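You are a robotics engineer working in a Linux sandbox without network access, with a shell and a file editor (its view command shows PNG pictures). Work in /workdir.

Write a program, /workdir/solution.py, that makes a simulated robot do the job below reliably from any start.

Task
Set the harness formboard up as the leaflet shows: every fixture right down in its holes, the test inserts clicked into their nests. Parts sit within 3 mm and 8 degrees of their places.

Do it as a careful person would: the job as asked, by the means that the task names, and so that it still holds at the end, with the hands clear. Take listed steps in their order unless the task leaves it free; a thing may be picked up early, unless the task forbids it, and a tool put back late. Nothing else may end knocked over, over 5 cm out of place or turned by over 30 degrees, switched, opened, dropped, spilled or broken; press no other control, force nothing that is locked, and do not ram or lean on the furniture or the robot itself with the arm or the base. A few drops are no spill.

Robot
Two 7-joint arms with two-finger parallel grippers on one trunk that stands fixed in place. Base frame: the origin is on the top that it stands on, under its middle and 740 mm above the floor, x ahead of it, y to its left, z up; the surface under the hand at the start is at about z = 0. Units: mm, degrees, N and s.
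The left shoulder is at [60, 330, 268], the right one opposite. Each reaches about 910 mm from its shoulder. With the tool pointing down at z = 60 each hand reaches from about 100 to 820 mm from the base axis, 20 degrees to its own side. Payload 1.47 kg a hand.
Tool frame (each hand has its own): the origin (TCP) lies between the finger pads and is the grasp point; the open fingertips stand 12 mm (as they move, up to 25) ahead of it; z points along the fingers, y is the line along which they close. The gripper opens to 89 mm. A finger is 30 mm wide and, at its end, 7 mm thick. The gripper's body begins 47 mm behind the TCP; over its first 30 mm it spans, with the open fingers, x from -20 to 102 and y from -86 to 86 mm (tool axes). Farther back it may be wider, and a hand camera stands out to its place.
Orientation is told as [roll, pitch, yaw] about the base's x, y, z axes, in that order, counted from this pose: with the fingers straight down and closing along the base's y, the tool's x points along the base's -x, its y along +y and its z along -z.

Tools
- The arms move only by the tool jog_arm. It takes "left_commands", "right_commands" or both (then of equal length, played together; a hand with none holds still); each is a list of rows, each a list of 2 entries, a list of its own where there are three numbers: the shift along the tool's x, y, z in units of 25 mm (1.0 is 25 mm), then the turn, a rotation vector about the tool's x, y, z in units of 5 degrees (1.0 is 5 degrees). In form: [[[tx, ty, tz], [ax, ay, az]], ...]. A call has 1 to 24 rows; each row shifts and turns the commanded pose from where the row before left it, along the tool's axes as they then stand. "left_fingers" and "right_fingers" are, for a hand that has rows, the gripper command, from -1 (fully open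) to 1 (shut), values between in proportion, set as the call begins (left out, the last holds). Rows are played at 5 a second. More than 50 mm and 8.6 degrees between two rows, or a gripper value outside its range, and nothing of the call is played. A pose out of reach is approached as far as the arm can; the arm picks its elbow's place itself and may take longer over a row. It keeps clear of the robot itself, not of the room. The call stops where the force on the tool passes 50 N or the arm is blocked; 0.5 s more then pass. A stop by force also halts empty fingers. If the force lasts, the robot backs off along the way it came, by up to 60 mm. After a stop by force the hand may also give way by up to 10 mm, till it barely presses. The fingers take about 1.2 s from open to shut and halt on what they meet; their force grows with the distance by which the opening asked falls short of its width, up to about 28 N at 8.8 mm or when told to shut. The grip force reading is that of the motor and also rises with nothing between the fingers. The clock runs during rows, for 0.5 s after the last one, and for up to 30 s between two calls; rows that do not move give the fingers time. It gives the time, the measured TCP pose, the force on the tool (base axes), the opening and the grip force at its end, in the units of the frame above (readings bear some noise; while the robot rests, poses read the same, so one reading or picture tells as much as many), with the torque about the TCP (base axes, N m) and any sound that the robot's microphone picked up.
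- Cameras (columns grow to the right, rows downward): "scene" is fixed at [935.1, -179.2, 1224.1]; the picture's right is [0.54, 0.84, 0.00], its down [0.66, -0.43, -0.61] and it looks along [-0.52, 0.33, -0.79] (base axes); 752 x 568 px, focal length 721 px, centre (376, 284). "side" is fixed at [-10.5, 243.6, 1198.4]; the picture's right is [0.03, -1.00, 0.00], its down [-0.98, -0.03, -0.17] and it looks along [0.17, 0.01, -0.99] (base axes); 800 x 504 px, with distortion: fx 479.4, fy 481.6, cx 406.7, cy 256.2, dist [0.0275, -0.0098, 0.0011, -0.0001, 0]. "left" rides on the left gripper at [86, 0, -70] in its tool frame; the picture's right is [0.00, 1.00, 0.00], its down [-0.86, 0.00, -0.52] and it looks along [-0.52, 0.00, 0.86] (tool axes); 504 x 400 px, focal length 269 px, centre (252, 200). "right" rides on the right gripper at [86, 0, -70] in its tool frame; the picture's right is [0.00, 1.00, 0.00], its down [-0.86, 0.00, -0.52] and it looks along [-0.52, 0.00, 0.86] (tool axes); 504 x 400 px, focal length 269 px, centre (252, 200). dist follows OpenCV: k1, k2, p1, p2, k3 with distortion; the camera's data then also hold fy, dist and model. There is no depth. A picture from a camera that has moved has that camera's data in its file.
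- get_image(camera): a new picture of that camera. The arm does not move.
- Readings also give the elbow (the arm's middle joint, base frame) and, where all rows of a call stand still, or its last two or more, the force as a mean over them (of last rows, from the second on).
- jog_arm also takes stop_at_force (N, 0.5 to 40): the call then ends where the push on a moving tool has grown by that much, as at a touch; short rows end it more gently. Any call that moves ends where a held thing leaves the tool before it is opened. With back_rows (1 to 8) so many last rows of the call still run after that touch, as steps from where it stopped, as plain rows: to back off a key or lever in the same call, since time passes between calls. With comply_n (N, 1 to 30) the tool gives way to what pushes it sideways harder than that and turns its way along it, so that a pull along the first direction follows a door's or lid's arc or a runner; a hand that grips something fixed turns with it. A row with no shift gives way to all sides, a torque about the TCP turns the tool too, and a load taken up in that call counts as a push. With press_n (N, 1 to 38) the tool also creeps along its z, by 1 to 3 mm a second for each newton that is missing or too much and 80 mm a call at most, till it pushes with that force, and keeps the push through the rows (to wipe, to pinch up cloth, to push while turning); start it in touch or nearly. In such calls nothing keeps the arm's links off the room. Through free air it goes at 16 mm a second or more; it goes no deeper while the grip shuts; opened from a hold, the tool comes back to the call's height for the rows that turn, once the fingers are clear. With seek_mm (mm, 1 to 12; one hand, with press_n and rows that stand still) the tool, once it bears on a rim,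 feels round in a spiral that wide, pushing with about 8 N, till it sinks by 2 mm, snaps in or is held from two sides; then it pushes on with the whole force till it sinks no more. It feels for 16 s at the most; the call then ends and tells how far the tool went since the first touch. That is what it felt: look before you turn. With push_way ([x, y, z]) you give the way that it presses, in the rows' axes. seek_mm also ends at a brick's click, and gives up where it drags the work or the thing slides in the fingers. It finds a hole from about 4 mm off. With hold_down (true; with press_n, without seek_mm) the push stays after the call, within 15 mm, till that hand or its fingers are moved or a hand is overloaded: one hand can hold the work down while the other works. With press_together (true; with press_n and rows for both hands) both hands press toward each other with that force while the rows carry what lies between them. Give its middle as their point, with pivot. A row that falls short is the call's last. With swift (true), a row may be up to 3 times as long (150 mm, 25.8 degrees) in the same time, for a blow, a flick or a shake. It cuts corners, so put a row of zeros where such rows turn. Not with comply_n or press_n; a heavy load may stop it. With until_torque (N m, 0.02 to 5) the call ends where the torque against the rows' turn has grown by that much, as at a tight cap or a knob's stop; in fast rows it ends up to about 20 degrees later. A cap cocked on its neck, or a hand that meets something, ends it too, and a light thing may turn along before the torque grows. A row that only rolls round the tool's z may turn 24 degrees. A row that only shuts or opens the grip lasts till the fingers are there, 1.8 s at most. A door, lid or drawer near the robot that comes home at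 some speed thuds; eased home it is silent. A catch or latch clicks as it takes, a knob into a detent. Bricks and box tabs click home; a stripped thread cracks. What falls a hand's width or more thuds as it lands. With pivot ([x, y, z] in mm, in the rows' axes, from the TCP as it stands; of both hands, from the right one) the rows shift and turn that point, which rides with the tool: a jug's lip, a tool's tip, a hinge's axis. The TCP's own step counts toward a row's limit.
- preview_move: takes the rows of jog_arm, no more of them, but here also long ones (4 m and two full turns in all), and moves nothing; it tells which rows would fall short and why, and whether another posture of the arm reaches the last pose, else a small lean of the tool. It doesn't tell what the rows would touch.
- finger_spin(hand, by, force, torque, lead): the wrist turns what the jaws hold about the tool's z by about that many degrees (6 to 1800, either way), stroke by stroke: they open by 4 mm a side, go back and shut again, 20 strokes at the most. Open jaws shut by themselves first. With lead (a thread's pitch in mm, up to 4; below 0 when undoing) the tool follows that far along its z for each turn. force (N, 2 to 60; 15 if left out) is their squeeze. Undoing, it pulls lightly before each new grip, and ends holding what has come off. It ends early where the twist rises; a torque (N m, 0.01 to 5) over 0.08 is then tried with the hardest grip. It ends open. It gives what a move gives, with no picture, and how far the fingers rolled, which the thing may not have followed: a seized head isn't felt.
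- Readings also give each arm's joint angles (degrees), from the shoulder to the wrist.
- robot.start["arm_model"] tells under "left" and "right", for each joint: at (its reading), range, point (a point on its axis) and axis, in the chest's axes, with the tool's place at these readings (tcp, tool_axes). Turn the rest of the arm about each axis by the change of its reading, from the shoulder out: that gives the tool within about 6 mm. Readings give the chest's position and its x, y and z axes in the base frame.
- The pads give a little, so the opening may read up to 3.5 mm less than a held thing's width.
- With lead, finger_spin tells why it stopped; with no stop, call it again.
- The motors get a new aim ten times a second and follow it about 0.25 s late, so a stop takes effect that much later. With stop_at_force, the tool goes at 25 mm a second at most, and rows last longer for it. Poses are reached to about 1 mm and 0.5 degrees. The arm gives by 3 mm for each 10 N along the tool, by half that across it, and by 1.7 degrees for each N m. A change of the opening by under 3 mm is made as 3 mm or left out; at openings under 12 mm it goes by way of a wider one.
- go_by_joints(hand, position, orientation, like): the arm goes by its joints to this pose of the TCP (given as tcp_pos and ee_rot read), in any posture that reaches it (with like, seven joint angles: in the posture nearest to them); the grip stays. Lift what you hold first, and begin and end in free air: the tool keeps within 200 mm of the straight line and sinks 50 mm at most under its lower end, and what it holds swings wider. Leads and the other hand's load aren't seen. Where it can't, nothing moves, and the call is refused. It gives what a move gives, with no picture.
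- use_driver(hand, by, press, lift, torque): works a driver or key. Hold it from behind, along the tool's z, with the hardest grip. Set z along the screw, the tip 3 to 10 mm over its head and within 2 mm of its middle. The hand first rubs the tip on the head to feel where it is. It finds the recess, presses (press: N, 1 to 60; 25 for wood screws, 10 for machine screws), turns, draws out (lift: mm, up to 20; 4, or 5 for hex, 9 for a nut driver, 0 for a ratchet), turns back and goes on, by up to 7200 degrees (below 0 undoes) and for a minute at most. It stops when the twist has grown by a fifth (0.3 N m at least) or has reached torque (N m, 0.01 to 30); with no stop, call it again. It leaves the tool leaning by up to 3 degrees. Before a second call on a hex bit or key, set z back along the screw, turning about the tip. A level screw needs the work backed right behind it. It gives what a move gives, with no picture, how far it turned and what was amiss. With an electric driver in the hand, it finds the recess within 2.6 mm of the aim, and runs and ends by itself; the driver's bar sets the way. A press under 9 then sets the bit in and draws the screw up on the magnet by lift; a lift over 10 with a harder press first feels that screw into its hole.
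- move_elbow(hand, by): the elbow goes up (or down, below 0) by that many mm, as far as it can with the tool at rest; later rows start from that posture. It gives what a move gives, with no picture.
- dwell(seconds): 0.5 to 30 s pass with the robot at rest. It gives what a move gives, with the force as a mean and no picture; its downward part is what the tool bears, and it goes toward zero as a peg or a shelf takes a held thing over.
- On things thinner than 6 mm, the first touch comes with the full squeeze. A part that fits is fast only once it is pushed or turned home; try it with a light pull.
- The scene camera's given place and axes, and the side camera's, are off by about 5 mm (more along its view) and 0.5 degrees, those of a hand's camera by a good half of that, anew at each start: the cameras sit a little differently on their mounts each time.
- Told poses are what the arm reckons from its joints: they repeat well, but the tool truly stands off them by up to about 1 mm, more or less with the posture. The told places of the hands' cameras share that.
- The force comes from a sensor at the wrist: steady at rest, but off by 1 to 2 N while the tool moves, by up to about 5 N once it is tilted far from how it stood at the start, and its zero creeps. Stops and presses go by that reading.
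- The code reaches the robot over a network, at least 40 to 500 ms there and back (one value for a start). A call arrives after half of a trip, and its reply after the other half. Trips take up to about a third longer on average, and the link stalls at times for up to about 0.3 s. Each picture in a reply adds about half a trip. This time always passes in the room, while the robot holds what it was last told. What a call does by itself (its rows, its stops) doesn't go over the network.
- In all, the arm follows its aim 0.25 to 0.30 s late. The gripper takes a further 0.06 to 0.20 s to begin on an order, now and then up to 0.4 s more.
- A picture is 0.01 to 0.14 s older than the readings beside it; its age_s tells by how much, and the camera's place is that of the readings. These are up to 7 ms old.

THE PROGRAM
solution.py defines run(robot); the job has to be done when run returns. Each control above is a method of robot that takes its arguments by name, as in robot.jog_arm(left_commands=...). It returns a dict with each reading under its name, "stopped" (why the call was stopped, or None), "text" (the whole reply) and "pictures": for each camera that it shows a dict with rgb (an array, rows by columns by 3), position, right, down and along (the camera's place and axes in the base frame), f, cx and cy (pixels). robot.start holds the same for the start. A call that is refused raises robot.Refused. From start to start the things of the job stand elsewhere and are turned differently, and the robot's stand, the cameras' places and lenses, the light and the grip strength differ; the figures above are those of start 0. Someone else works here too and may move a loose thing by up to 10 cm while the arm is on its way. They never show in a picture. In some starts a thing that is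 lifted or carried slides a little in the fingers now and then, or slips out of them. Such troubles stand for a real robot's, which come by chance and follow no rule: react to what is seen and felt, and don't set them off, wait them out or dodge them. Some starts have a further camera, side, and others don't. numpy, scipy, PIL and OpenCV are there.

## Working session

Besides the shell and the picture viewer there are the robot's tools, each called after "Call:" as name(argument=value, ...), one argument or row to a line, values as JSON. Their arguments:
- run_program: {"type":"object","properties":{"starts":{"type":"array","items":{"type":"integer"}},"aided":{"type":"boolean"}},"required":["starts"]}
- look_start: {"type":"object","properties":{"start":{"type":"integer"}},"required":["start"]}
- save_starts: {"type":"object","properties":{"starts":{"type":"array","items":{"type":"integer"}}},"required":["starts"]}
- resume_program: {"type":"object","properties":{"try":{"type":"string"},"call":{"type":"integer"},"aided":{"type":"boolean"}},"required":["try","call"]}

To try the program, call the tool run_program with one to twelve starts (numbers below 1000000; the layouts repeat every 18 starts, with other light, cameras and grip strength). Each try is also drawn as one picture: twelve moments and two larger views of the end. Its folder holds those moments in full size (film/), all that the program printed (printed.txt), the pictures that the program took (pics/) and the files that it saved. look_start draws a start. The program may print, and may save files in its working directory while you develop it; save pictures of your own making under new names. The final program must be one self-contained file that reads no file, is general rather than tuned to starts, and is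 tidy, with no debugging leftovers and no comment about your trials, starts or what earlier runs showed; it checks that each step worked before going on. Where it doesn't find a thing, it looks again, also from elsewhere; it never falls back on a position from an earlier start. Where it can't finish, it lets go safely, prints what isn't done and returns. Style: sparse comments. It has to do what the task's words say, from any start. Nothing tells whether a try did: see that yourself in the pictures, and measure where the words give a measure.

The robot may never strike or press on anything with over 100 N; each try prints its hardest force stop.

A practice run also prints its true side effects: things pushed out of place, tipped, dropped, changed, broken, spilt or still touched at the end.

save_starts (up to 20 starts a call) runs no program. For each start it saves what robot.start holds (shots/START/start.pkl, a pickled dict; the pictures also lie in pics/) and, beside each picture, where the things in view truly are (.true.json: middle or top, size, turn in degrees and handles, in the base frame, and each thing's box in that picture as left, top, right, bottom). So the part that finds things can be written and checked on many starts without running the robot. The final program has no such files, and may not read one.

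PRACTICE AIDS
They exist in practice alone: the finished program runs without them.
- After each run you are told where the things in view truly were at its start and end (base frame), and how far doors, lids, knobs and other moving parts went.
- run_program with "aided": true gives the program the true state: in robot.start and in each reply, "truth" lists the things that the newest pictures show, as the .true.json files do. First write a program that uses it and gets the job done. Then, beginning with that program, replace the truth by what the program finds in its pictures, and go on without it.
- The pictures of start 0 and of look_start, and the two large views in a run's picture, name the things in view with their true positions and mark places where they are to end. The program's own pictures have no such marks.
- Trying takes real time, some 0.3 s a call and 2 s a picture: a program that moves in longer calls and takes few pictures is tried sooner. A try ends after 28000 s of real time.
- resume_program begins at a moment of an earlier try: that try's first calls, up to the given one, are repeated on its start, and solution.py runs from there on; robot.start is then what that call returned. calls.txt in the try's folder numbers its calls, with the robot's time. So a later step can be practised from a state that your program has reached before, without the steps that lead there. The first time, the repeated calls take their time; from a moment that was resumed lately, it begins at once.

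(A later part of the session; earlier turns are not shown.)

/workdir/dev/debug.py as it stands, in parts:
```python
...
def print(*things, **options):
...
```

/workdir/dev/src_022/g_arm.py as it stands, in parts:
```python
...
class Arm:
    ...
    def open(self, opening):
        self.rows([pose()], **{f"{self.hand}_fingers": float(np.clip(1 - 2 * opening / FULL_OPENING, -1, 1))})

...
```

View /workdir/runs/023_start63/film.png

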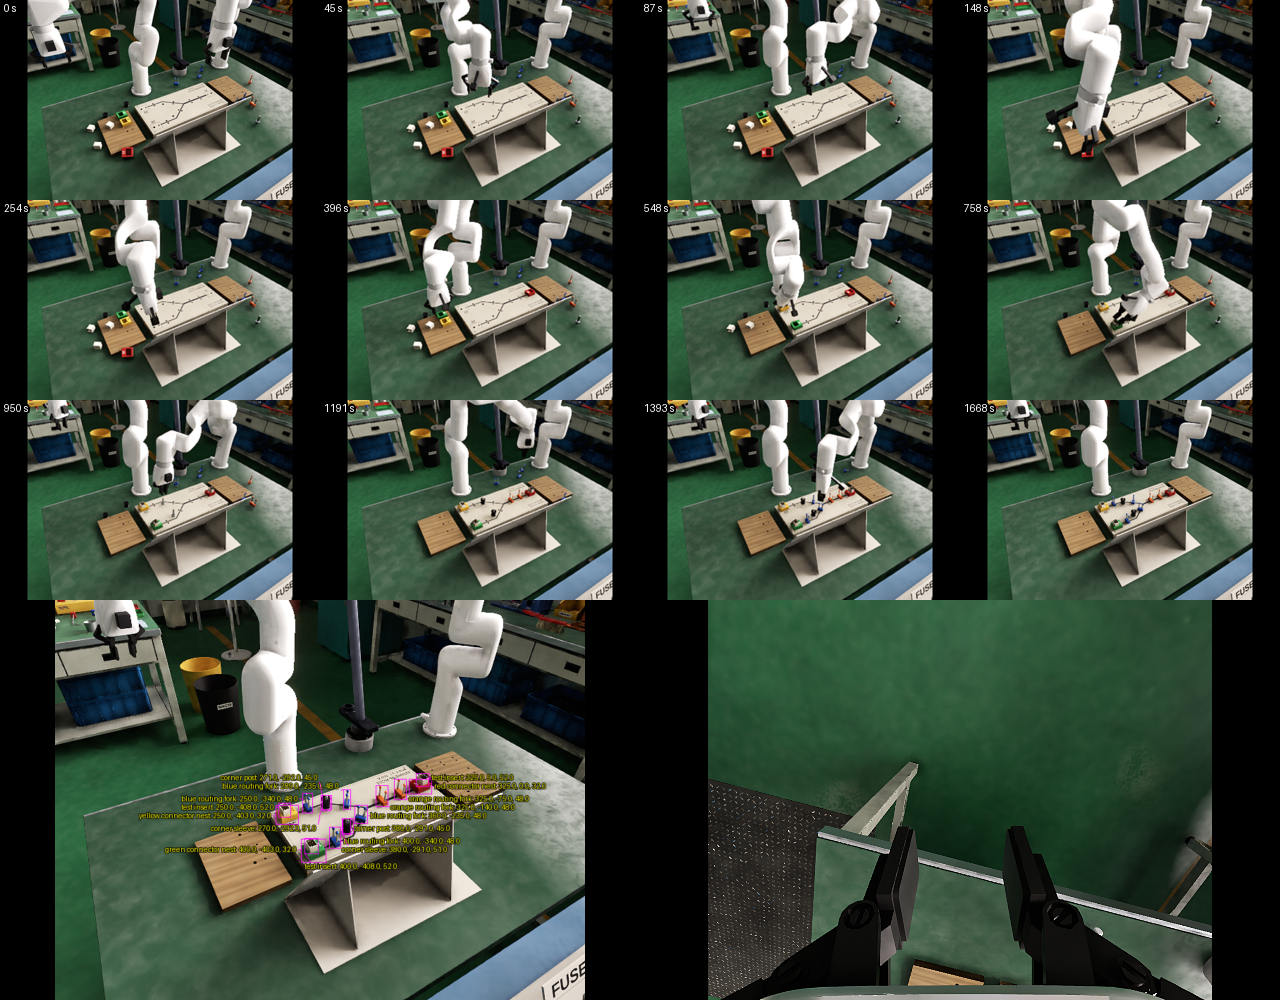

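```bash
cd /workdir; head -3 runs/023_start63/calls.txt; awk '{k=$4; sub("go_by_joints","G",k); sub("jog_arm","j",k); sub("preview_move","P",k); sub("dwell","d",k); d=$2-p; p=$2; if($1>=690){ if(k=="get_image") printf "IMG%d(t%d)\n",$1,$2; else printf "%s%.1f ",k,d}}' runs/023_start63/calls.txt; cat runs/023_start63/pics/762_right.json
```

```text
1 1.4 s jog_arm
2 2.5 s jog_arm
3 5.0 s go_by_joints
j0.8 j0.8 j1.4 j1.3 j2.4 j1.7 d2.6 G1.5 d1.0 IMG699(t1196)
G2.2 d1.1 IMG702(t1199)
G7.7 d1.1 IMG705(t1208)
G2.4 G3.1 G2.2 d1.1 IMG710(t1217)
j5.2 G3.0 G2.6 G1.8 G2.6 G1.9 G2.5 G2.3 G1.8 P0.1 d1.0 IMG722(t1242)
j3.3 j1.1 j1.6 j0.7 j1.4 j1.4 j1.5 j1.8 G2.9 P0.1 j2.6 d1.0 IMG735(t1262)
j1.1 j0.8 j2.6 j1.2 d1.1 j1.6 j1.4 d1.0 IMG744(t1272)
j4.2 G2.6 G2.5 G2.0 G2.5 G2.6 G1.7 G1.6 G2.4 G1.6 P0.1 d1.0 IMG757(t1297)
j4.0 j1.1 j1.3 j1.2 j1.6 j1.8 G1.3 G2.1 P0.1 j2.7 d1.1 IMG769(t1316)
G2.3 G2.1 G1.9 G2.5 d1.0 IMG775(t1326)
G2.7 G1.9 G1.7 G2.4 j1.2 j2.5 j1.0 d1.1 j1.7 j1.4 d1.1 IMG787(t1344)
j3.3 G2.9 G2.8 G2.9 G2.1 G2.9 G2.3 P0.0 d1.1 IMG797(t1365)
j3.1 j1.0 j0.8 j0.8 j1.4 j1.3 j1.6 j1.8 G2.6 P0.1 j3.3 d1.1 IMG810(t1384)
j1.2 j2.6 j1.0 d1.0 j1.6 j1.2 d1.0 IMG818(t1393)
j5.4 G2.7 G1.6 G1.7 G2.3 G2.0 G3.0 G2.6 G1.9 G2.6 P0.1 d1.0 IMG831(t1420)
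j4.4 j1.1 j0.8 j1.5 j1.4 j1.6 j1.8 j1.5 G2.0 d1.0 IMG842(t1437)
G3.2 G2.3 G1.1 d1.1 IMG847(t1445)
G3.8 d1.0 IMG850(t1450)
G1.8 d1.1 IMG853(t1453)
G6.5 G2.8 d1.0 IMG857(t1463)
G4.1 G1.3 G2.3 d1.1 IMG862(t1472)
j5.4 G1.6 G2.7 G2.8 P0.0 d1.1 IMG869(t1486)
j4.4 j1.1 j0.8 j0.7 j0.8 j1.6 j1.4 j1.5 j2.0 G3.0 d2.5 G1.7 d1.0 IMG883(t1509)
G1.6 d1.0 IMG886(t1511)
G4.4 d1.0 IMG889(t1517)
G3.5 d1.0 IMG892(t1521)
j8.7 G2.0 P0.1 d1.1 IMG897(t1533)
j3.3 j1.0 j0.8 j0.8 j0.8 j1.6 j1.3 j1.6 j1.6 G2.2 G1.8 P0.0 j3.8 d1.1 IMG912(t1555)
j2.1 j2.6 j1.2 d1.0 j1.6 j1.6 G1.5 G2.4 d1.1 IMG922(t1570)
G2.3 G2.5 G2.6 G1.8 G2.1 G2.1 d1.0 IMG930(t1585)
j4.0 G1.5 P0.0 d1.1 IMG935(t1591)
j3.2 j1.1 j0.8 j0.8 j0.7 j1.6 j1.4 j1.7 j1.8 G2.6 G2.4 P0.1 j3.4 d1.0 IMG950(t1614)
j1.3 j2.6 j1.1 d1.1 j1.6 j1.3 d1.1 IMG958(t1624)
G2.2 d1.0 IMG961(t1627)
G3.1 G2.8 d1.1 IMG965(t1634)
G3.1 G2.6 d1.1 IMG969(t1641)
G2.0 d1.0 IMG972(t1644)
G4.4 G1.7 G2.4 G2.4 G2.4 G3.1 d1.1 IMG980(t1662)
G2.5 G2.7 {"position": [-67.0, 184.3, 176.1], "right": [0.0046, 1.0, 0.001], "down": [0.7516, -0.0041, 0.6596], "along": [0.6596, -0.0022, -0.7516], "f": 269.1, "cx": 252.0, "cy": 200.0, "age_s": 0.04}
```

```bash
cd /workdir; cat > dev/seq.sh <<'EOF'
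# sh dev/seq.sh RUN from to : compact call sequence with picture files
python - "$@" <<'PY'
import sys,glob
run,a,b=sys.argv[1],int(sys.argv[2]),int(sys.argv[3])
files=sorted((x.split('/')[-1] for x in glob.glob(f'/workdir/runs/{run}/pics/*.png') if '/000_' not in x),key=lambda x:int(x.split('_')[0]))
p=0;k=0
for l in open(f'/workdir/runs/{run}/calls.txt'):
    n,t,_,c=l.split()[:4]; n=int(n); t=float(t)
    if a<=n<=b: print(f"IMG{n}(t{t:.0f} {files[k]})\n" if c=='get_image' else f"{dict(go_by_joints='G',jog_arm='j',preview_move='P',dwell='d').get(c,c)}{t-p:.1f} ",end='')
    k+=c=='get_image'; p=t
print()
PY
EOF
sh dev/seq.sh 023_start63 200 850 | awk '{print}' | cut -c1-170 | tail -64; cat dev/mont.py
```

```text
G3.7 G2.2 G1.9 G1.8 d1.0 IMG275(t484 315_left.png)
G2.9 G2.3 G1.5 G1.6 G2.7 j2.0 j1.4 G1.0 P0.0 j2.4 d1.0 IMG287(t502 328_right.png)
j1.1 j1.7 j4.4 j1.0 d1.0 j1.8 j1.2 d1.1 IMG296(t516 337_right.png)
j4.2 G3.3 P0.0 d1.1 IMG301(t524 343_right.png)
j3.7 j1.1 j1.4 j1.3 j1.6 j1.8 G4.1 P0.0 j2.0 d1.1 IMG312(t542 354_right.png)
j1.1 j0.8 j2.2 j1.2 d1.0 j1.6 j1.0 d1.0 IMG321(t552 364_right.png)
G2.6 d1.0 IMG324(t556 367_right.png)
j1.5 G2.4 G2.4 P0.0 d1.1 IMG330(t564 373_right.png)
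j1.9 j1.0 j1.9 j2.2 j2.2 j1.7 j1.6 j0.8 j2.5 G2.8 G1.0 P0.0 d1.1 IMG344(t584 388_right.png)
j3.8 j1.1 j0.8 j0.8 j0.8 j1.5 j1.2 j1.6 j1.6 G2.6 G3.6 P0.1 j2.7 d1.1 IMG359(t608 404_right.png)
G2.5 G2.3 G1.7 G1.6 d1.1 IMG365(t617 410_left.png)
G1.7 G1.7 G2.4 G1.6 j2.0 j1.0 G0.9 P0.0 j2.0 d1.1 IMG376(t631 421_right.png)
j1.1 j1.7 j3.9 j1.2 d1.0 j1.6 j1.0 d1.0 IMG385(t644 431_right.png)
G3.3 d1.1 IMG388(t648 434_right.png)
j1.7 G2.0 P0.1 d1.0 IMG393(t653 439_right.png)
j1.8 j1.0 j0.7 j0.8 j0.8 j1.8 j2.2 j0.9 j1.6 j0.8 j2.2 G2.6 G2.3 G3.0 P0.0 d1.1 IMG410(t677 457_right.png)
j3.7 j1.1 j1.4 j1.3 j1.6 j1.8 G4.4 G1.5 P0.0 j2.0 d1.1 IMG422(t696 469_right.png)
j1.4 j0.8 j0.7 j0.8 j1.4 j17.8 d1.1 IMG430(t720 478_right.png)
j2.2 j1.0 d1.1 IMG434(t725 482_right.png)
j1.3 j0.8 j0.7 j0.8 j1.6 j17.8 d1.0 IMG442(t749 490_right.png)
j2.0 j1.0 d1.0 IMG446(t753 494_right.png)
j1.3 j2.4 j1.1 d1.1 j1.8 j1.7 d1.1 IMG454(t764 503_right.png)
G2.3 G1.7 d1.0 IMG458(t769 507_right.png)
j1.7 G1.0 P0.0 d1.1 IMG463(t772 512_right.png)
j1.9 j1.0 j0.7 j0.8 j0.8 j1.7 j2.1 j1.8 j1.4 j0.8 j11.6 G2.7 G2.0 G1.6 G1.6 G1.5 G1.7 P0.1 d1.0 IMG483(t809 533_left.png)
j2.8 j1.1 j1.4 j1.4 j1.8 j1.7 G1.9 G2.5 P0.0 j2.2 d1.1 IMG495(t827 545_left.png)
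G3.0 G1.7 G2.6 G2.2 d1.1 IMG501(t838 551_right.png)
G1.5 G2.2 G2.3 G1.9 j1.3 j2.4 j1.5 d1.1 j1.5 j1.2 d1.1 IMG513(t856 564_left.png)
j6.0 G2.4 P0.1 d1.0 IMG518(t866 569_left.png)
j2.8 j1.1 j0.8 j0.8 j1.3 j1.2 j1.6 j1.8 G2.8 P0.1 j3.1 d1.1 IMG531(t884 582_left.png)
G7.5 G2.2 G3.0 d1.0 IMG536(t898 588_right.png)
G8.6 G2.3 G1.5 j1.4 j0.7 j0.8 j2.6 j1.2 d1.0 j1.8 j1.2 d1.0 IMG549(t922 601_left.png)
j28.0 G1.4 G1.8 G2.5 G2.5 G2.5 G2.6 G1.8 P0.1 d1.0 IMG560(t966 613_right.png)
j4.4 j1.1 j0.7 j1.4 j1.4 j1.6 j1.7 G2.3 P0.0 j2.0 d1.1 IMG572(t984 625_right.png)
j1.2 j0.7 j0.8 j0.8 j5.4 j1.5 d1.0 j1.8 j1.2 d1.0 IMG583(t1000 636_right.png)
j17.5 G2.2 G2.4 P0.1 d1.0 IMG589(t1023 643_right.png)
j3.6 j1.1 j1.3 j1.4 j1.6 j1.8 G2.3 P0.1 j2.0 d1.0 IMG600(t1039 654_right.png)
j1.0 j0.9 j5.4 j1.0 d1.0 j1.8 j1.2 d1.0 IMG609(t1053 663_right.png)
j4.9 G3.2 G2.4 G2.2 G2.4 G2.5 G2.3 G1.5 P0.1 d1.0 IMG620(t1075 675_left.png)
j4.0 j1.1 j1.4 j1.1 j1.6 j1.8 G3.5 P0.1 j2.5 d1.1 IMG631(t1093 686_left.png)
j1.3 j0.7 j0.8 j0.8 j2.3 j1.2 d1.1 j1.6 j1.3 d1.1 IMG642(t1106 697_left.png)
j1.7 G3.2 G3.1 P0.0 d1.1 IMG648(t1115 703_left.png)
j3.3 j1.1 j0.7 j0.8 j0.8 j1.4 j1.3 j1.6 j1.8 G3.2 G3.1 P0.0 j2.6 d1.1 IMG663(t1138 719_left.png)
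j1.2 j0.8 j0.8 j2.5 j1.3 d1.0 j1.6 j1.4 d1.0 IMG673(t1149 729_left.png)
j6.6 G2.6 G1.7 G2.5 G1.7 G1.7 G1.8 G2.4 G2.7 G2.2 G2.3 P0.0 d1.1 IMG687(t1178 743_right.png)
j3.3 j1.2 j0.8 j0.8 j1.4 j1.3 j2.4 j1.7 d2.6 G1.5 d1.0 IMG699(t1197 756_right.png)
G2.2 d1.1 IMG702(t1200 759_right.png)
G7.7 d1.1 IMG705(t1209 762_right.png)
G2.4 G3.1 G2.2 d1.1 IMG710(t1218 767_right.png)
j5.2 G3.0 G2.6 G1.8 G2.6 G1.9 G2.5 G2.3 G1.8 P0.1 d1.0 IMG722(t1242 779_left.png)
j3.3 j1.1 j1.6 j0.7 j1.4 j1.4 j1.5 j1.8 G2.9 P0.1 j2.6 d1.0 IMG735(t1262 793_left.png)
j1.1 j0.8 j2.6 j1.2 d1.1 j1.6 j1.4 d1.0 IMG744(t1273 802_left.png)
j4.2 G2.6 G2.5 G2.0 G2.5 G2.6 G1.7 G1.6 G2.4 G1.6 P0.1 d1.0 IMG757(t1298 815_right.png)
j4.0 j1.1 j1.3 j1.2 j1.6 j1.8 G1.3 G2.1 P0.1 j2.7 d1.1 IMG769(t1316 827_right.png)
G2.3 G2.1 G1.9 G2.5 d1.0 IMG775(t1326 834_left.png)
G2.7 G1.9 G1.7 G2.4 j1.2 j2.5 j1.0 d1.1 j1.7 j1.4 d1.1 IMG787(t1345 846_right.png)
j3.3 G2.9 G2.8 G2.9 G2.1 G2.9 G2.3 P0.0 d1.1 IMG797(t1365 856_left.png)
j3.1 j1.0 j0.8 j0.8 j1.4 j1.3 j1.6 j1.8 G2.6 P0.1 j3.3 d1.1 IMG810(t1384 869_left.png)
j1.2 j2.6 j1.0 d1.0 j1.6 j1.2 d1.0 IMG818(t1394 878_left.png)
j5.4 G2.7 G1.6 G1.7 G2.3 G2.0 G3.0 G2.6 G1.9 G2.6 P0.1 d1.0 IMG831(t1421 891_right.png)
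j4.4 j1.1 j0.8 j1.5 j1.4 j1.6 j1.8 j1.5 G2.0 d1.0 IMG842(t1438 902_right.png)
G3.2 G2.3 G1.1 d1.1 IMG847(t1446 907_right.png)
G3.8 d1.0 IMG850(t1450 910_right.png)

import sys,cv2,numpy as np
# usage: mont.py out cols scale rot files...
out,cols,sc,rot=sys.argv[1],int(sys.argv[2]),float(sys.argv[3]),int(sys.argv[4])
ims=[]
for f in sys.argv[5:]:
    im=cv2.imread(f)
    if rot: im=im[::-1,::-1].copy()
    im=cv2.resize(im,None,fx=sc,fy=sc,interpolation=cv2.INTER_CUBIC if sc>=1 else cv2.INTER_AREA)
    cv2.putText(im,f.split('/')[-1][:-4],(4,16),0,0.55,(0,0,255),2); ims.append(im)
h=max(i.shape[0] for i in ims); w=max(i.shape[1] for i in ims)
ims=[cv2.copyMakeBorder(i,0,h-i.shape[0],0,w-i.shape[1],0) for i in ims]
while len(ims)%cols: ims.append(np.zeros_like(ims[0]))
cv2.imwrite(out,np.vstack([np.hstack(ims[i:i+cols]) for i in range(0,len(ims),cols)]))
```

```bash
cd /workdir; cat > dev/m2.py <<'EOF'
# crops round the fingertips: python dev/m2.py RUN n1,n2,.. [size]
import sys,glob,cv2,numpy as np
run=sys.argv[1]; size=int(sys.argv[3]) if len(sys.argv)>3 else 200; ims=[]
for n in sys.argv[2].split(','):
    f=glob.glob(f'/workdir/runs/{run}/pics/{n}_*.png')[0]; im=cv2.imread(f)
    if size<400: im=im[max(0,225-size//2):225+size//2,252-size//2:252+size//2]
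    im=cv2.resize(im,(400,400*im.shape[0]//im.shape[1]),interpolation=cv2.INTER_CUBIC); cv2.putText(im,f.split('/')[-1][:-4],(4,16),0,0.55,(0,0,255),2); ims.append(im)
while len(ims)%4: ims.append(ims[0]*0)
cv2.imwrite('/workdir/dev/v/a.png',np.vstack([np.hstack(ims[i:i+4]) for i in range(0,len(ims),4)]))
EOF
python dev/m2.py 023_start63 457,469,478,482,490,494,503,507,743,756,891,902 220
```

```text
(no output)
```

View /workdir/dev/v/a.png

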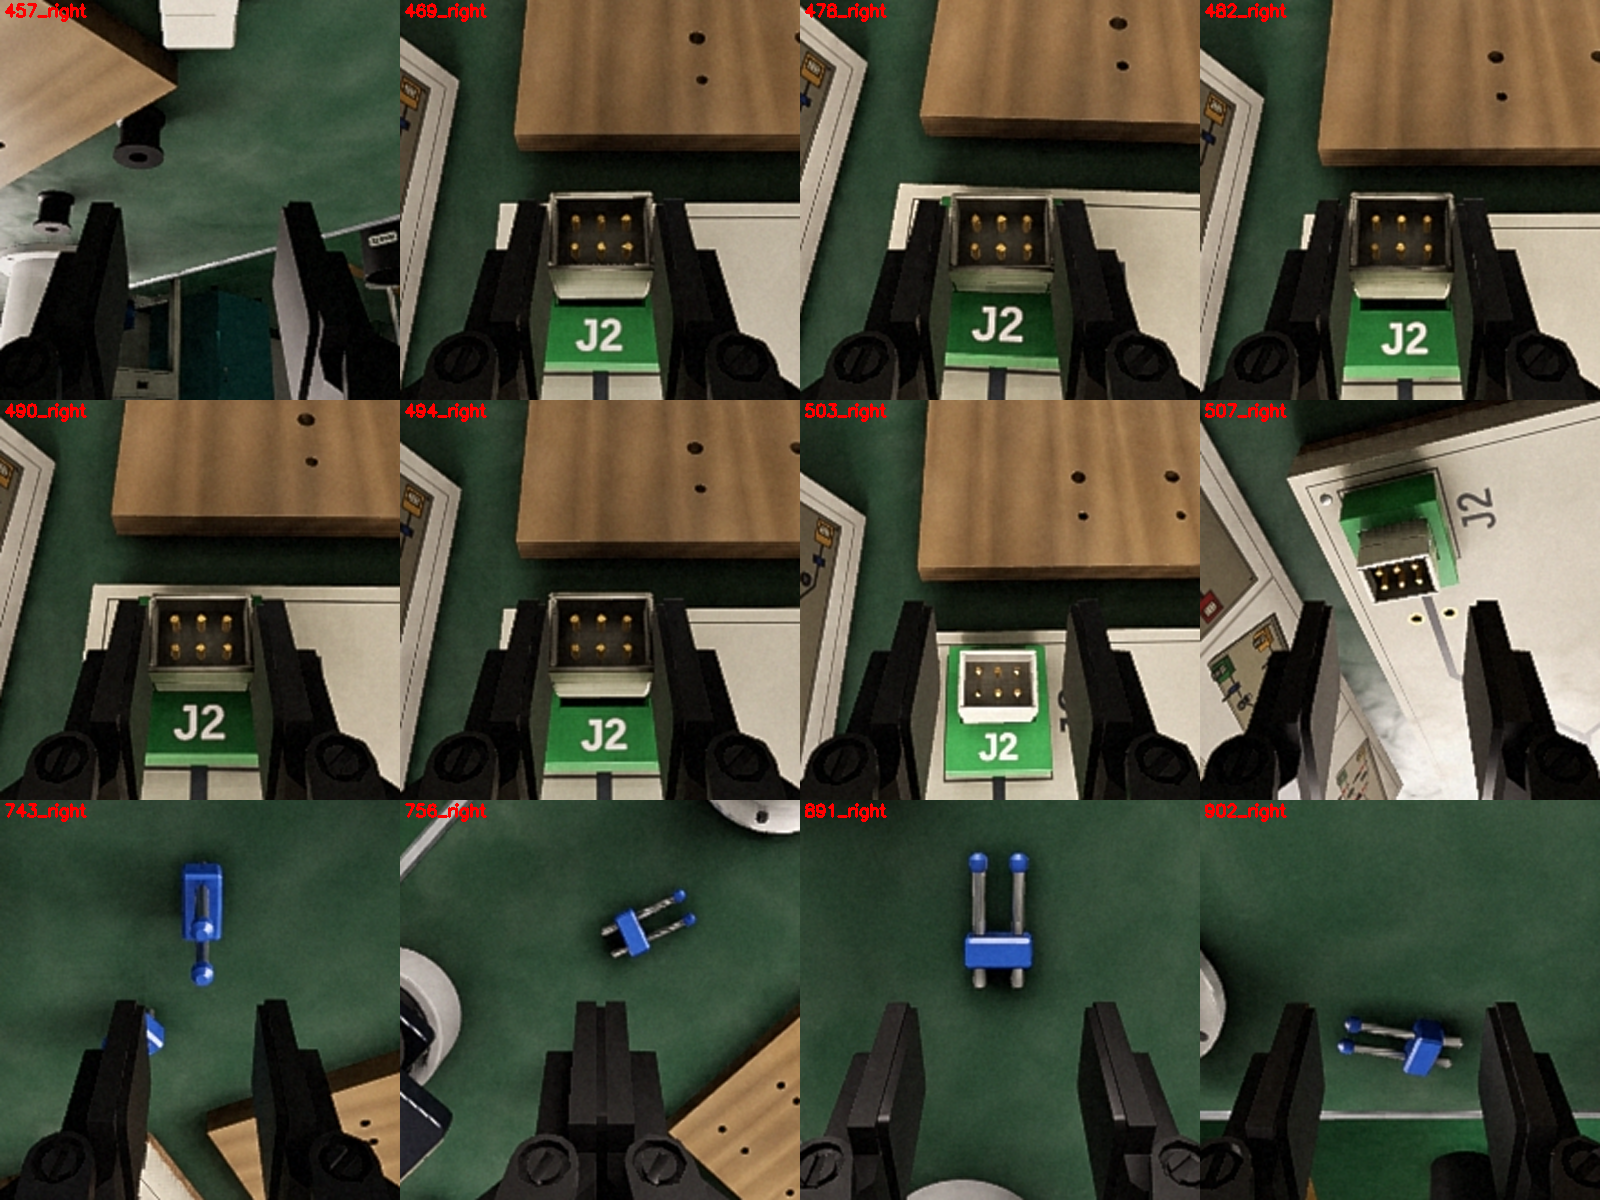

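```bash
cd /workdir; cat > dev/probe.py <<'EOF'
def run(robot):
    s = robot.start
    print({k: v for k, v in s.items() if k in ("t", "stopped", "heard") or k.endswith(("force", "width", "tcp_pos"))})
EOF
cp dev/probe.py solution.py
```

```text
(no output)
```

Call:
resume_program(
  try="023_start63",
  call=471,
)

```text
start 63: the program ran to its end; ended at 783 s after 0 calls; force stops 1, the hardest at 74 N; side effects: none; picture: runs/024_start63/film.png
truly, at the start (base frame, mm): orange routing fork middle [344.0, 330.0, 32.0], turned -148.0 degrees; orange routing fork middle [508.0, 163.0, 32.0], turned -100.0 degrees; blue routing fork middle [453.0, 149.0, 32.0], turned -160.0 degrees; blue routing fork middle [127.0, -110.0, 32.0], turned 143.0 degrees; blue routing fork middle [74.0, 140.0, 32.0], turned 65.0 degrees; blue routing fork middle [129.0, 76.0, 32.0], turned 14.0 degrees; corner post middle [616.0, 74.0, 29.0], turned 116.0 degrees; corner sleeve middle [188.0, -599.0, 13.0], turned -111.0 degrees; corner post middle [452.0, 90.0, 29.0], turned 32.0 degrees; corner sleeve middle [157.0, -468.0, 13.0], turned 98.0 degrees; red connector nest middle [462.0, -582.0, 15.0], turned 65.0 degrees; green connector nest middle [240.0, -525.0, 20.0], turned -90.0 degrees; yellow connector nest middle [295.0, -525.0, 20.0], turned -90.0 degrees; test insert middle [362.0, -688.0, 14.0], turned -30.0 degrees; test insert middle [239.0, -690.0, 11.0], turned 138.0 degrees; test insert middle [280.0, -602.0, 27.0], turned 32.0 degrees
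truly, at the end (base frame, mm): orange routing fork middle [344.0, 330.0, 32.0], turned -148.0 degrees; orange routing fork middle [508.0, 163.0, 32.0], turned -100.0 degrees; blue routing fork middle [453.0, 149.0, 32.0], turned -160.0 degrees; blue routing fork middle [127.0, -110.0, 32.0], turned 143.0 degrees; blue routing fork middle [74.0, 140.0, 32.0], turned 65.0 degrees; blue routing fork middle [129.0, 76.0, 32.0], turned 14.0 degrees; corner post middle [616.0, 74.0, 29.0], turned 116.0 degrees; corner sleeve middle [188.0, -599.0, 13.0], turned -111.0 degrees; corner post middle [452.0, 90.0, 29.0], turned 32.0 degrees; corner sleeve middle [157.0, -468.0, 13.0], turned 98.0 degrees; red connector nest middle [325.0, 0.0, 32.0], turned 90.0 degrees; green connector nest middle [400.0, -403.0, 32.0], turned -90.0 degrees; yellow connector nest middle [250.0, -403.0, 32.0], turned -90.0 degrees; test insert middle [250.0, -408.0, 52.0], turned -90.0 degrees; test insert middle [400.0, -408.0, 52.0], turned 90.0 degrees; test insert middle [325.0, 5.0, 52.0], turned 90.0 degrees
{'stopped': None, 't': 783.2, 'left_tcp_pos': [-318.5, 648.8, 351.2], 'left_contact_force': [0.3, 0.1, -0.6], 'left_width': 88.9, 'left_grip_force': 0.1, 'right_tcp_pos': [399.6, -408.1, 109.2], 'right_contact_force': [0.5, -0.4, 0.2], 'right_width': 0.0, 'right_grip_force': 22.9}
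```

```bash
cd /workdir; sh dev/seq.sh 023_start63 130 290 | cut -c1-170
```

```text
d1.0 IMG131(t224 159_right.png)
G3.9 d1.1 IMG134(t229 162_right.png)
G4.4 d1.0 IMG137(t235 165_right.png)
G19.5 G1.8 G2.4 d1.1 IMG142(t260 171_right.png)
G3.9 d1.0 IMG145(t265 174_right.png)
G3.7 d1.0 IMG148(t269 178_right.png)
G2.9 G0.9 d1.1 IMG152(t274 182_right.png)
G9.0 G2.6 d1.1 IMG156(t287 187_right.png)
G3.1 d1.1 IMG159(t291 190_right.png)
G3.0 G2.8 d1.0 IMG163(t298 194_right.png)
G3.6 d1.1 IMG166(t303 198_right.png)
G5.9 G1.6 G1.5 d1.1 IMG171(t313 203_right.png)
G3.4 G2.9 d1.1 IMG175(t320 208_right.png)
j17.3 G3.1 G1.9 G1.4 P0.1 d1.0 IMG182(t345 216_right.png)
j3.2 j1.1 j1.5 j1.7 j1.6 j1.8 G1.8 G1.7 G1.6 P0.1 j2.7 d1.1 IMG195(t365 230_right.png)
j1.1 j0.8 j0.8 j0.7 j2.6 j1.5 d1.1 j1.7 j1.2 d1.0 IMG206(t378 242_right.png)
G2.9 G2.4 d1.1 IMG210(t384 246_right.png)
j2.3 G2.6 G1.8 P0.0 d1.1 IMG216(t392 252_right.png)
j3.6 j1.1 j0.7 j1.6 j1.7 j1.6 j1.7 G1.6 P0.1 j2.5 d1.1 IMG228(t409 265_right.png)
G3.2 G2.1 G2.6 G2.6 d1.0 IMG234(t421 272_left.png)
G2.6 G1.8 G2.7 G1.9 j1.3 j0.8 j0.7 j0.8 j1.8 j2.8 j1.2 d1.0 j1.8 j1.2 d1.0 IMG250(t444 289_right.png)
G3.8 d1.1 IMG253(t449 292_right.png)
j2.5 G3.7 P0.0 d1.0 IMG258(t457 297_right.png)
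j2.9 j1.0 j1.6 j2.1 j1.6 j1.8 G1.4 P0.0 j2.6 d1.0 IMG269(t473 309_right.png)
G3.7 G2.2 G1.9 G1.8 d1.0 IMG275(t484 315_left.png)
G2.9 G2.3 G1.5 G1.6 G2.7 j2.0 j1.4 G1.0 P0.0 j2.4 d1.0 IMG287(t502 328_right.png)
j1.1 j1.7 j4.4 
```

Call:
resume_program(
  try="023_start63",
  call=428,
)

```text
start 63: the program ran to its end; ended at 719 s after 0 calls; force stops 1, the hardest at 74 N; side effects: hb insert1 is still touched; picture: runs/025_start63/film.png
truly, at the start (base frame, mm): orange routing fork middle [344.0, 330.0, 32.0], turned -148.0 degrees; orange routing fork middle [508.0, 163.0, 32.0], turned -100.0 degrees; blue routing fork middle [453.0, 149.0, 32.0], turned -160.0 degrees; blue routing fork middle [127.0, -110.0, 32.0], turned 143.0 degrees; blue routing fork middle [74.0, 140.0, 32.0], turned 65.0 degrees; blue routing fork middle [129.0, 76.0, 32.0], turned 14.0 degrees; corner post middle [616.0, 74.0, 29.0], turned 116.0 degrees; corner sleeve middle [188.0, -599.0, 13.0], turned -111.0 degrees; corner post middle [452.0, 90.0, 29.0], turned 32.0 degrees; corner sleeve middle [157.0, -468.0, 13.0], turned 98.0 degrees; red connector nest middle [462.0, -582.0, 15.0], turned 65.0 degrees; green connector nest middle [240.0, -525.0, 20.0], turned -90.0 degrees; yellow connector nest middle [295.0, -525.0, 20.0], turned -90.0 degrees; test insert middle [362.0, -688.0, 14.0], turned -30.0 degrees; test insert middle [239.0, -690.0, 11.0], turned 138.0 degrees; test insert middle [280.0, -602.0, 27.0], turned 32.0 degrees
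truly, at the end (base frame, mm): orange routing fork middle [344.0, 330.0, 32.0], turned -148.0 degrees; orange routing fork middle [508.0, 163.0, 32.0], turned -100.0 degrees; blue routing fork middle [453.0, 149.0, 32.0], turned -160.0 degrees; blue routing fork middle [127.0, -110.0, 32.0], turned 143.0 degrees; blue routing fork middle [129.0, 76.0, 32.0], turned 14.0 degrees; corner post middle [616.0, 74.0, 29.0], turned 116.0 degrees; corner sleeve middle [188.0, -599.0, 13.0], turned -111.0 degrees; corner post middle [452.0, 90.0, 29.0], turned 32.0 degrees; corner sleeve middle [157.0, -468.0, 13.0], turned 98.0 degrees; red connector nest middle [325.0, 0.0, 32.0], turned 90.0 degrees; green connector nest middle [400.0, -403.0, 32.0], turned -89.0 degrees; yellow connector nest middle [250.0, -403.0, 32.0], turned -90.0 degrees; test insert middle [250.0, -408.0, 52.0], turned -90.0 degrees; test insert middle [400.0, -407.0, 53.0], turned 92.0 degrees; test insert middle [325.0, 5.0, 52.0], turned 90.0 degrees; leaflet middle [574.0, -310.0, 133.0], turned -91.0 degrees
{'stopped': None, 't': 719.4, 'left_tcp_pos': [-318.5, 648.8, 351.1], 'left_contact_force': [0.3, 0.3, -0.4], 'left_mean force': [0.3, 0.24, -0.39], 'left_width': 88.9, 'left_grip_force': 0.1, 'right_tcp_pos': [397.8, -382.9, 76.2], 'right_contact_force': [3.6, -0.4, 7.8], 'right_mean force': [1.21, 0.03, 7.67], 'right_width': 28.1, 'right_grip_force': 27.5}
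```

```bash
cd /workdir; wc -l solution.py dev/solution_023.py; ls runs | tail -4; sed -n 420,432p runs/023_start63/calls.txt
```

```text
     3 solution.py
  2155 dev/solution_023.py
  2158 total
023_start67
023_start68
024_start63
025_start63
420 695.4 s jog_arm
421 696.5 s dwell
422 696.5 s get_image
423 697.9 s jog_arm
424 698.7 s jog_arm
425 699.4 s jog_arm
426 700.2 s jog_arm
427 701.6 s jog_arm
428 719.4 s jog_arm
429 720.5 s dwell
430 720.5 s get_image
431 722.7 s jog_arm
432 723.7 s jog_arm
```

Call:
resume_program(
  try="023_start63",
  call=427,
)

```text
start 63: the program ran to its end; ended at 702 s after 0 calls; force stops 1, the hardest at 74 N; side effects: hb insert1 is still touched; picture: runs/026_start63/film.png
truly, at the start (base frame, mm): orange routing fork middle [344.0, 330.0, 32.0], turned -148.0 degrees; orange routing fork middle [508.0, 163.0, 32.0], turned -100.0 degrees; blue routing fork middle [453.0, 149.0, 32.0], turned -160.0 degrees; blue routing fork middle [127.0, -110.0, 32.0], turned 143.0 degrees; blue routing fork middle [74.0, 140.0, 32.0], turned 65.0 degrees; blue routing fork middle [129.0, 76.0, 32.0], turned 14.0 degrees; corner post middle [616.0, 74.0, 29.0], turned 116.0 degrees; corner sleeve middle [188.0, -599.0, 13.0], turned -111.0 degrees; corner post middle [452.0, 90.0, 29.0], turned 32.0 degrees; corner sleeve middle [157.0, -468.0, 13.0], turned 98.0 degrees; red connector nest middle [462.0, -582.0, 15.0], turned 65.0 degrees; green connector nest middle [240.0, -525.0, 20.0], turned -90.0 degrees; yellow connector nest middle [295.0, -525.0, 20.0], turned -90.0 degrees; test insert middle [362.0, -688.0, 14.0], turned -30.0 degrees; test insert middle [239.0, -690.0, 11.0], turned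 138.0 degrees; test insert middle [280.0, -602.0, 27.0], turned 32.0 degrees
truly, at the end (base frame, mm): orange routing fork middle [344.0, 330.0, 32.0], turned -148.0 degrees; orange routing fork middle [508.0, 163.0, 32.0], turned -100.0 degrees; blue routing fork middle [453.0, 149.0, 32.0], turned -160.0 degrees; blue routing fork middle [127.0, -110.0, 32.0], turned 143.0 degrees; blue routing fork middle [129.0, 76.0, 32.0], turned 14.0 degrees; corner post middle [616.0, 74.0, 29.0], turned 116.0 degrees; corner sleeve middle [188.0, -599.0, 13.0], turned -111.0 degrees; corner post middle [452.0, 90.0, 29.0], turned 32.0 degrees; corner sleeve middle [157.0, -468.0, 13.0], turned 98.0 degrees; red connector nest middle [325.0, 0.0, 32.0], turned 90.0 degrees; green connector nest middle [400.0, -403.0, 32.0], turned -90.0 degrees; yellow connector nest middle [250.0, -403.0, 32.0], turned -90.0 degrees; test insert middle [250.0, -408.0, 52.0], turned -90.0 degrees; test insert middle [400.0, -408.0, 62.0], turned 90.0 degrees; test insert middle [325.0, 5.0, 52.0], turned 90.0 degrees; leaflet middle [574.0, -310.0, 133.0], turned -91.0 degrees
{'stopped': "stopped in row 4 (right hand): the force on the tool changed by as much as was asked; the commanded pose now lies on the row's line, as far along as the tool got", 't': 701.6, 'left_tcp_pos': [-318.5, 648.7, 351.2], 'left_contact_force': [0.3, 0.3, -0.4], 'left_width': 88.9, 'left_grip_force': 0.1, 'right_tcp_pos': [399.3, -384.4, 85.6], 'right_contact_force': [0.0, 0.3, 0.1], 'right_width': 28.1, 'right_grip_force': 28.1}
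```

Call:
resume_program(
  try="023_start63",
  call=426,
)

```text
start 63: the program ran to its end; ended at 700 s after 0 calls; force stops 1, the hardest at 74 N; side effects: hb insert1 is still touched; picture: runs/027_start63/film.png
truly, at the start (base frame, mm): orange routing fork middle [344.0, 330.0, 32.0], turned -148.0 degrees; orange routing fork middle [508.0, 163.0, 32.0], turned -100.0 degrees; blue routing fork middle [453.0, 149.0, 32.0], turned -160.0 degrees; blue routing fork middle [127.0, -110.0, 32.0], turned 143.0 degrees; blue routing fork middle [74.0, 140.0, 32.0], turned 65.0 degrees; blue routing fork middle [129.0, 76.0, 32.0], turned 14.0 degrees; corner post middle [616.0, 74.0, 29.0], turned 116.0 degrees; corner sleeve middle [188.0, -599.0, 13.0], turned -111.0 degrees; corner post middle [452.0, 90.0, 29.0], turned 32.0 degrees; corner sleeve middle [157.0, -468.0, 13.0], turned 98.0 degrees; red connector nest middle [462.0, -582.0, 15.0], turned 65.0 degrees; green connector nest middle [240.0, -525.0, 20.0], turned -90.0 degrees; yellow connector nest middle [295.0, -525.0, 20.0], turned -90.0 degrees; test insert middle [362.0, -688.0, 14.0], turned -30.0 degrees; test insert middle [239.0, -690.0, 11.0], turned 138.0 degrees; test insert middle [280.0, -602.0, 27.0], turned 32.0 degrees
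truly, at the end (base frame, mm): orange routing fork middle [344.0, 330.0, 32.0], turned -148.0 degrees; orange routing fork middle [508.0, 163.0, 32.0], turned -100.0 degrees; blue routing fork middle [453.0, 149.0, 32.0], turned -160.0 degrees; blue routing fork middle [127.0, -110.0, 32.0], turned 143.0 degrees; blue routing fork middle [129.0, 76.0, 32.0], turned 14.0 degrees; corner post middle [616.0, 74.0, 29.0], turned 116.0 degrees; corner sleeve middle [188.0, -599.0, 13.0], turned -111.0 degrees; corner post middle [452.0, 90.0, 29.0], turned 32.0 degrees; corner sleeve middle [157.0, -468.0, 13.0], turned 98.0 degrees; red connector nest middle [325.0, 0.0, 32.0], turned 90.0 degrees; green connector nest middle [400.0, -403.0, 32.0], turned -90.0 degrees; yellow connector nest middle [250.0, -403.0, 32.0], turned -90.0 degrees; test insert middle [250.0, -408.0, 52.0], turned -90.0 degrees; test insert middle [399.0, -409.0, 64.0], turned 90.0 degrees; test insert middle [325.0, 5.0, 52.0], turned 90.0 degrees; leaflet middle [574.0, -310.0, 133.0], turned -91.0 degrees
{'stopped': None, 't': 700.2, 'left_tcp_pos': [-318.5, 648.8, 351.2], 'left_contact_force': [0.2, 0.3, -0.5], 'left_width': 88.9, 'left_grip_force': 0.1, 'right_tcp_pos': [399.1, -384.5, 87.8], 'right_contact_force': [0.3, -0.3, 0.5], 'right_width': 28.1, 'right_grip_force': 28.1}
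```

Call:
resume_program(
  try="023_start63",
  call=336,
)

```text
start 63: the program ran to its end; ended at 574 s after 0 calls; force stops 0; side effects: none; picture: runs/028_start63/film.png
truly, at the start (base frame, mm): orange routing fork middle [344.0, 330.0, 32.0], turned -148.0 degrees; orange routing fork middle [508.0, 163.0, 32.0], turned -100.0 degrees; blue routing fork middle [453.0, 149.0, 32.0], turned -160.0 degrees; blue routing fork middle [127.0, -110.0, 32.0], turned 143.0 degrees; blue routing fork middle [74.0, 140.0, 32.0], turned 65.0 degrees; blue routing fork middle [129.0, 76.0, 32.0], turned 14.0 degrees; corner post middle [616.0, 74.0, 29.0], turned 116.0 degrees; corner sleeve middle [188.0, -599.0, 13.0], turned -111.0 degrees; corner post middle [452.0, 90.0, 29.0], turned 32.0 degrees; corner sleeve middle [157.0, -468.0, 13.0], turned 98.0 degrees; red connector nest middle [462.0, -582.0, 15.0], turned 65.0 degrees; green connector nest middle [240.0, -525.0, 20.0], turned -90.0 degrees; yellow connector nest middle [295.0, -525.0, 20.0], turned -90.0 degrees; test insert middle [362.0, -688.0, 14.0], turned -30.0 degrees; test insert middle [239.0, -690.0, 11.0], turned 138.0 degrees; test insert middle [280.0, -602.0, 27.0], turned 32.0 degrees
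truly, at the end (base frame, mm): orange routing fork middle [344.0, 330.0, 32.0], turned -148.0 degrees; orange routing fork middle [508.0, 163.0, 32.0], turned -100.0 degrees; blue routing fork middle [453.0, 149.0, 32.0], turned -160.0 degrees; blue routing fork middle [127.0, -110.0, 32.0], turned 143.0 degrees; blue routing fork middle [74.0, 140.0, 32.0], turned 65.0 degrees; blue routing fork middle [129.0, 76.0, 32.0], turned 14.0 degrees; corner post middle [616.0, 74.0, 29.0], turned 116.0 degrees; corner sleeve middle [188.0, -599.0, 13.0], turned -111.0 degrees; corner post middle [452.0, 90.0, 29.0], turned 32.0 degrees; corner sleeve middle [157.0, -468.0, 13.0], turned 98.0 degrees; red connector nest middle [325.0, 0.0, 32.0], turned 90.0 degrees; green connector nest middle [400.0, -403.0, 32.0], turned -90.0 degrees; yellow connector nest middle [250.0, -403.0, 32.0], turned -90.0 degrees; test insert middle [250.0, -408.0, 52.0], turned -90.0 degrees; test insert middle [239.0, -690.0, 11.0], turned 138.0 degrees; test insert middle [280.0, -602.0, 27.0], turned 32.0 degrees
{'stopped': None, 't': 574.4, 'left_tcp_pos': [-319.2, 647.7, 351.5], 'left_contact_force': [0.1, 0.3, -0.7], 'left_width': 88.9, 'left_grip_force': 0.1, 'right_tcp_pos': [252.2, -407.5, 106.1], 'right_contact_force': [0.0, 0.1, 0.5], 'right_width': 0.0, 'right_grip_force': 22.9}
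```

```bash
cd /workdir; awk '{d=$2-p; p=$2; if($1>=330 && $1<=426) printf "%d:%s %.1f | ",$1,substr($4,1,3),d}' runs/023_start63/calls.txt; echo; python dev/m2.py 023_start63 404,410,421,431,434,439 200; grep -h "force" runs/02[12]_start*/log.txt | grep -v "as much" | cut -c1-220 | head; grep -h "press" runs/02[12]_start*/log.txt | awk '{print $6}' | sort | uniq -c
```

```text
330:get 0.0 | 331:jog 1.9 | 332:jog 1.0 | 333:jog 1.9 | 334:jog 2.2 | 335:jog 2.2 | 336:jog 1.7 | 337:jog 1.6 | 338:jog 0.8 | 339:jog 2.5 | 340:go_ 2.8 | 341:go_ 1.0 | 342:pre 0.0 | 343:dwe 1.1 | 344:get 0.0 | 345:jog 3.8 | 346:jog 1.1 | 347:jog 0.8 | 348:jog 0.8 | 349:jog 0.8 | 350:jog 1.5 | 351:jog 1.2 | 352:jog 1.6 | 353:jog 1.6 | 354:go_ 2.6 | 355:go_ 3.6 | 356:pre 0.1 | 357:jog 2.7 | 358:dwe 1.1 | 359:get 0.0 | 360:go_ 2.5 | 361:go_ 2.3 | 362:go_ 1.7 | 363:go_ 1.6 | 364:dwe 1.1 | 365:get 0.0 | 366:go_ 1.7 | 367:go_ 1.7 | 368:go_ 2.4 | 369:go_ 1.6 | 370:jog 2.0 | 371:jog 1.0 | 372:go_ 0.9 | 373:pre 0.0 | 374:jog 2.0 | 375:dwe 1.1 | 376:get 0.0 | 377:jog 1.1 | 378:jog 1.7 | 379:jog 3.9 | 380:jog 1.2 | 381:dwe 1.0 | 382:jog 1.6 | 383:jog 1.0 | 384:dwe 1.0 | 385:get 0.1 | 386:go_ 3.3 | 387:dwe 1.1 | 388:get 0.0 | 389:jog 1.7 | 390:go_ 2.0 | 391:pre 0.1 | 392:dwe 1.0 | 393:get 0.1 | 394:jog 1.8 | 395:jog 1.0 | 396:jog 0.7 | 397:jog 0.8 | 398:jog 0.8 | 399:jog 1.8 | 400:jog 2.2 | 401:jog 0.9 | 402:jog 1.6 | 403:jog 0.8 | 404:jog 2.2 | 405:go_ 2.6 | 406:go_ 2.3 | 407:go_ 3.0 | 408:pre 0.0 | 409:dwe 1.1 | 410:get 0.0 | 411:jog 3.7 | 412:jog 1.1 | 413:jog 1.4 | 414:jog 1.3 | 415:jog 1.6 | 416:jog 1.8 | 417:go_ 4.4 | 418:go_ 1.5 | 419:pre 0.0 | 420:jog 2.0 | 421:dwe 1.1 | 422:get 0.0 | 423:jog 1.4 | 424:jog 0.8 | 425:jog 0.7 | 426:jog 0.8 | 
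[c683 p101 t1292 w1754]    * jog_arm stopped: stopped in row 1 (left hand): the force on the tool passed its limit at 50 N (the readings are from after the stop); the commanded pose is now the mea heard: None
     69 20
     39 30
      1 38
```

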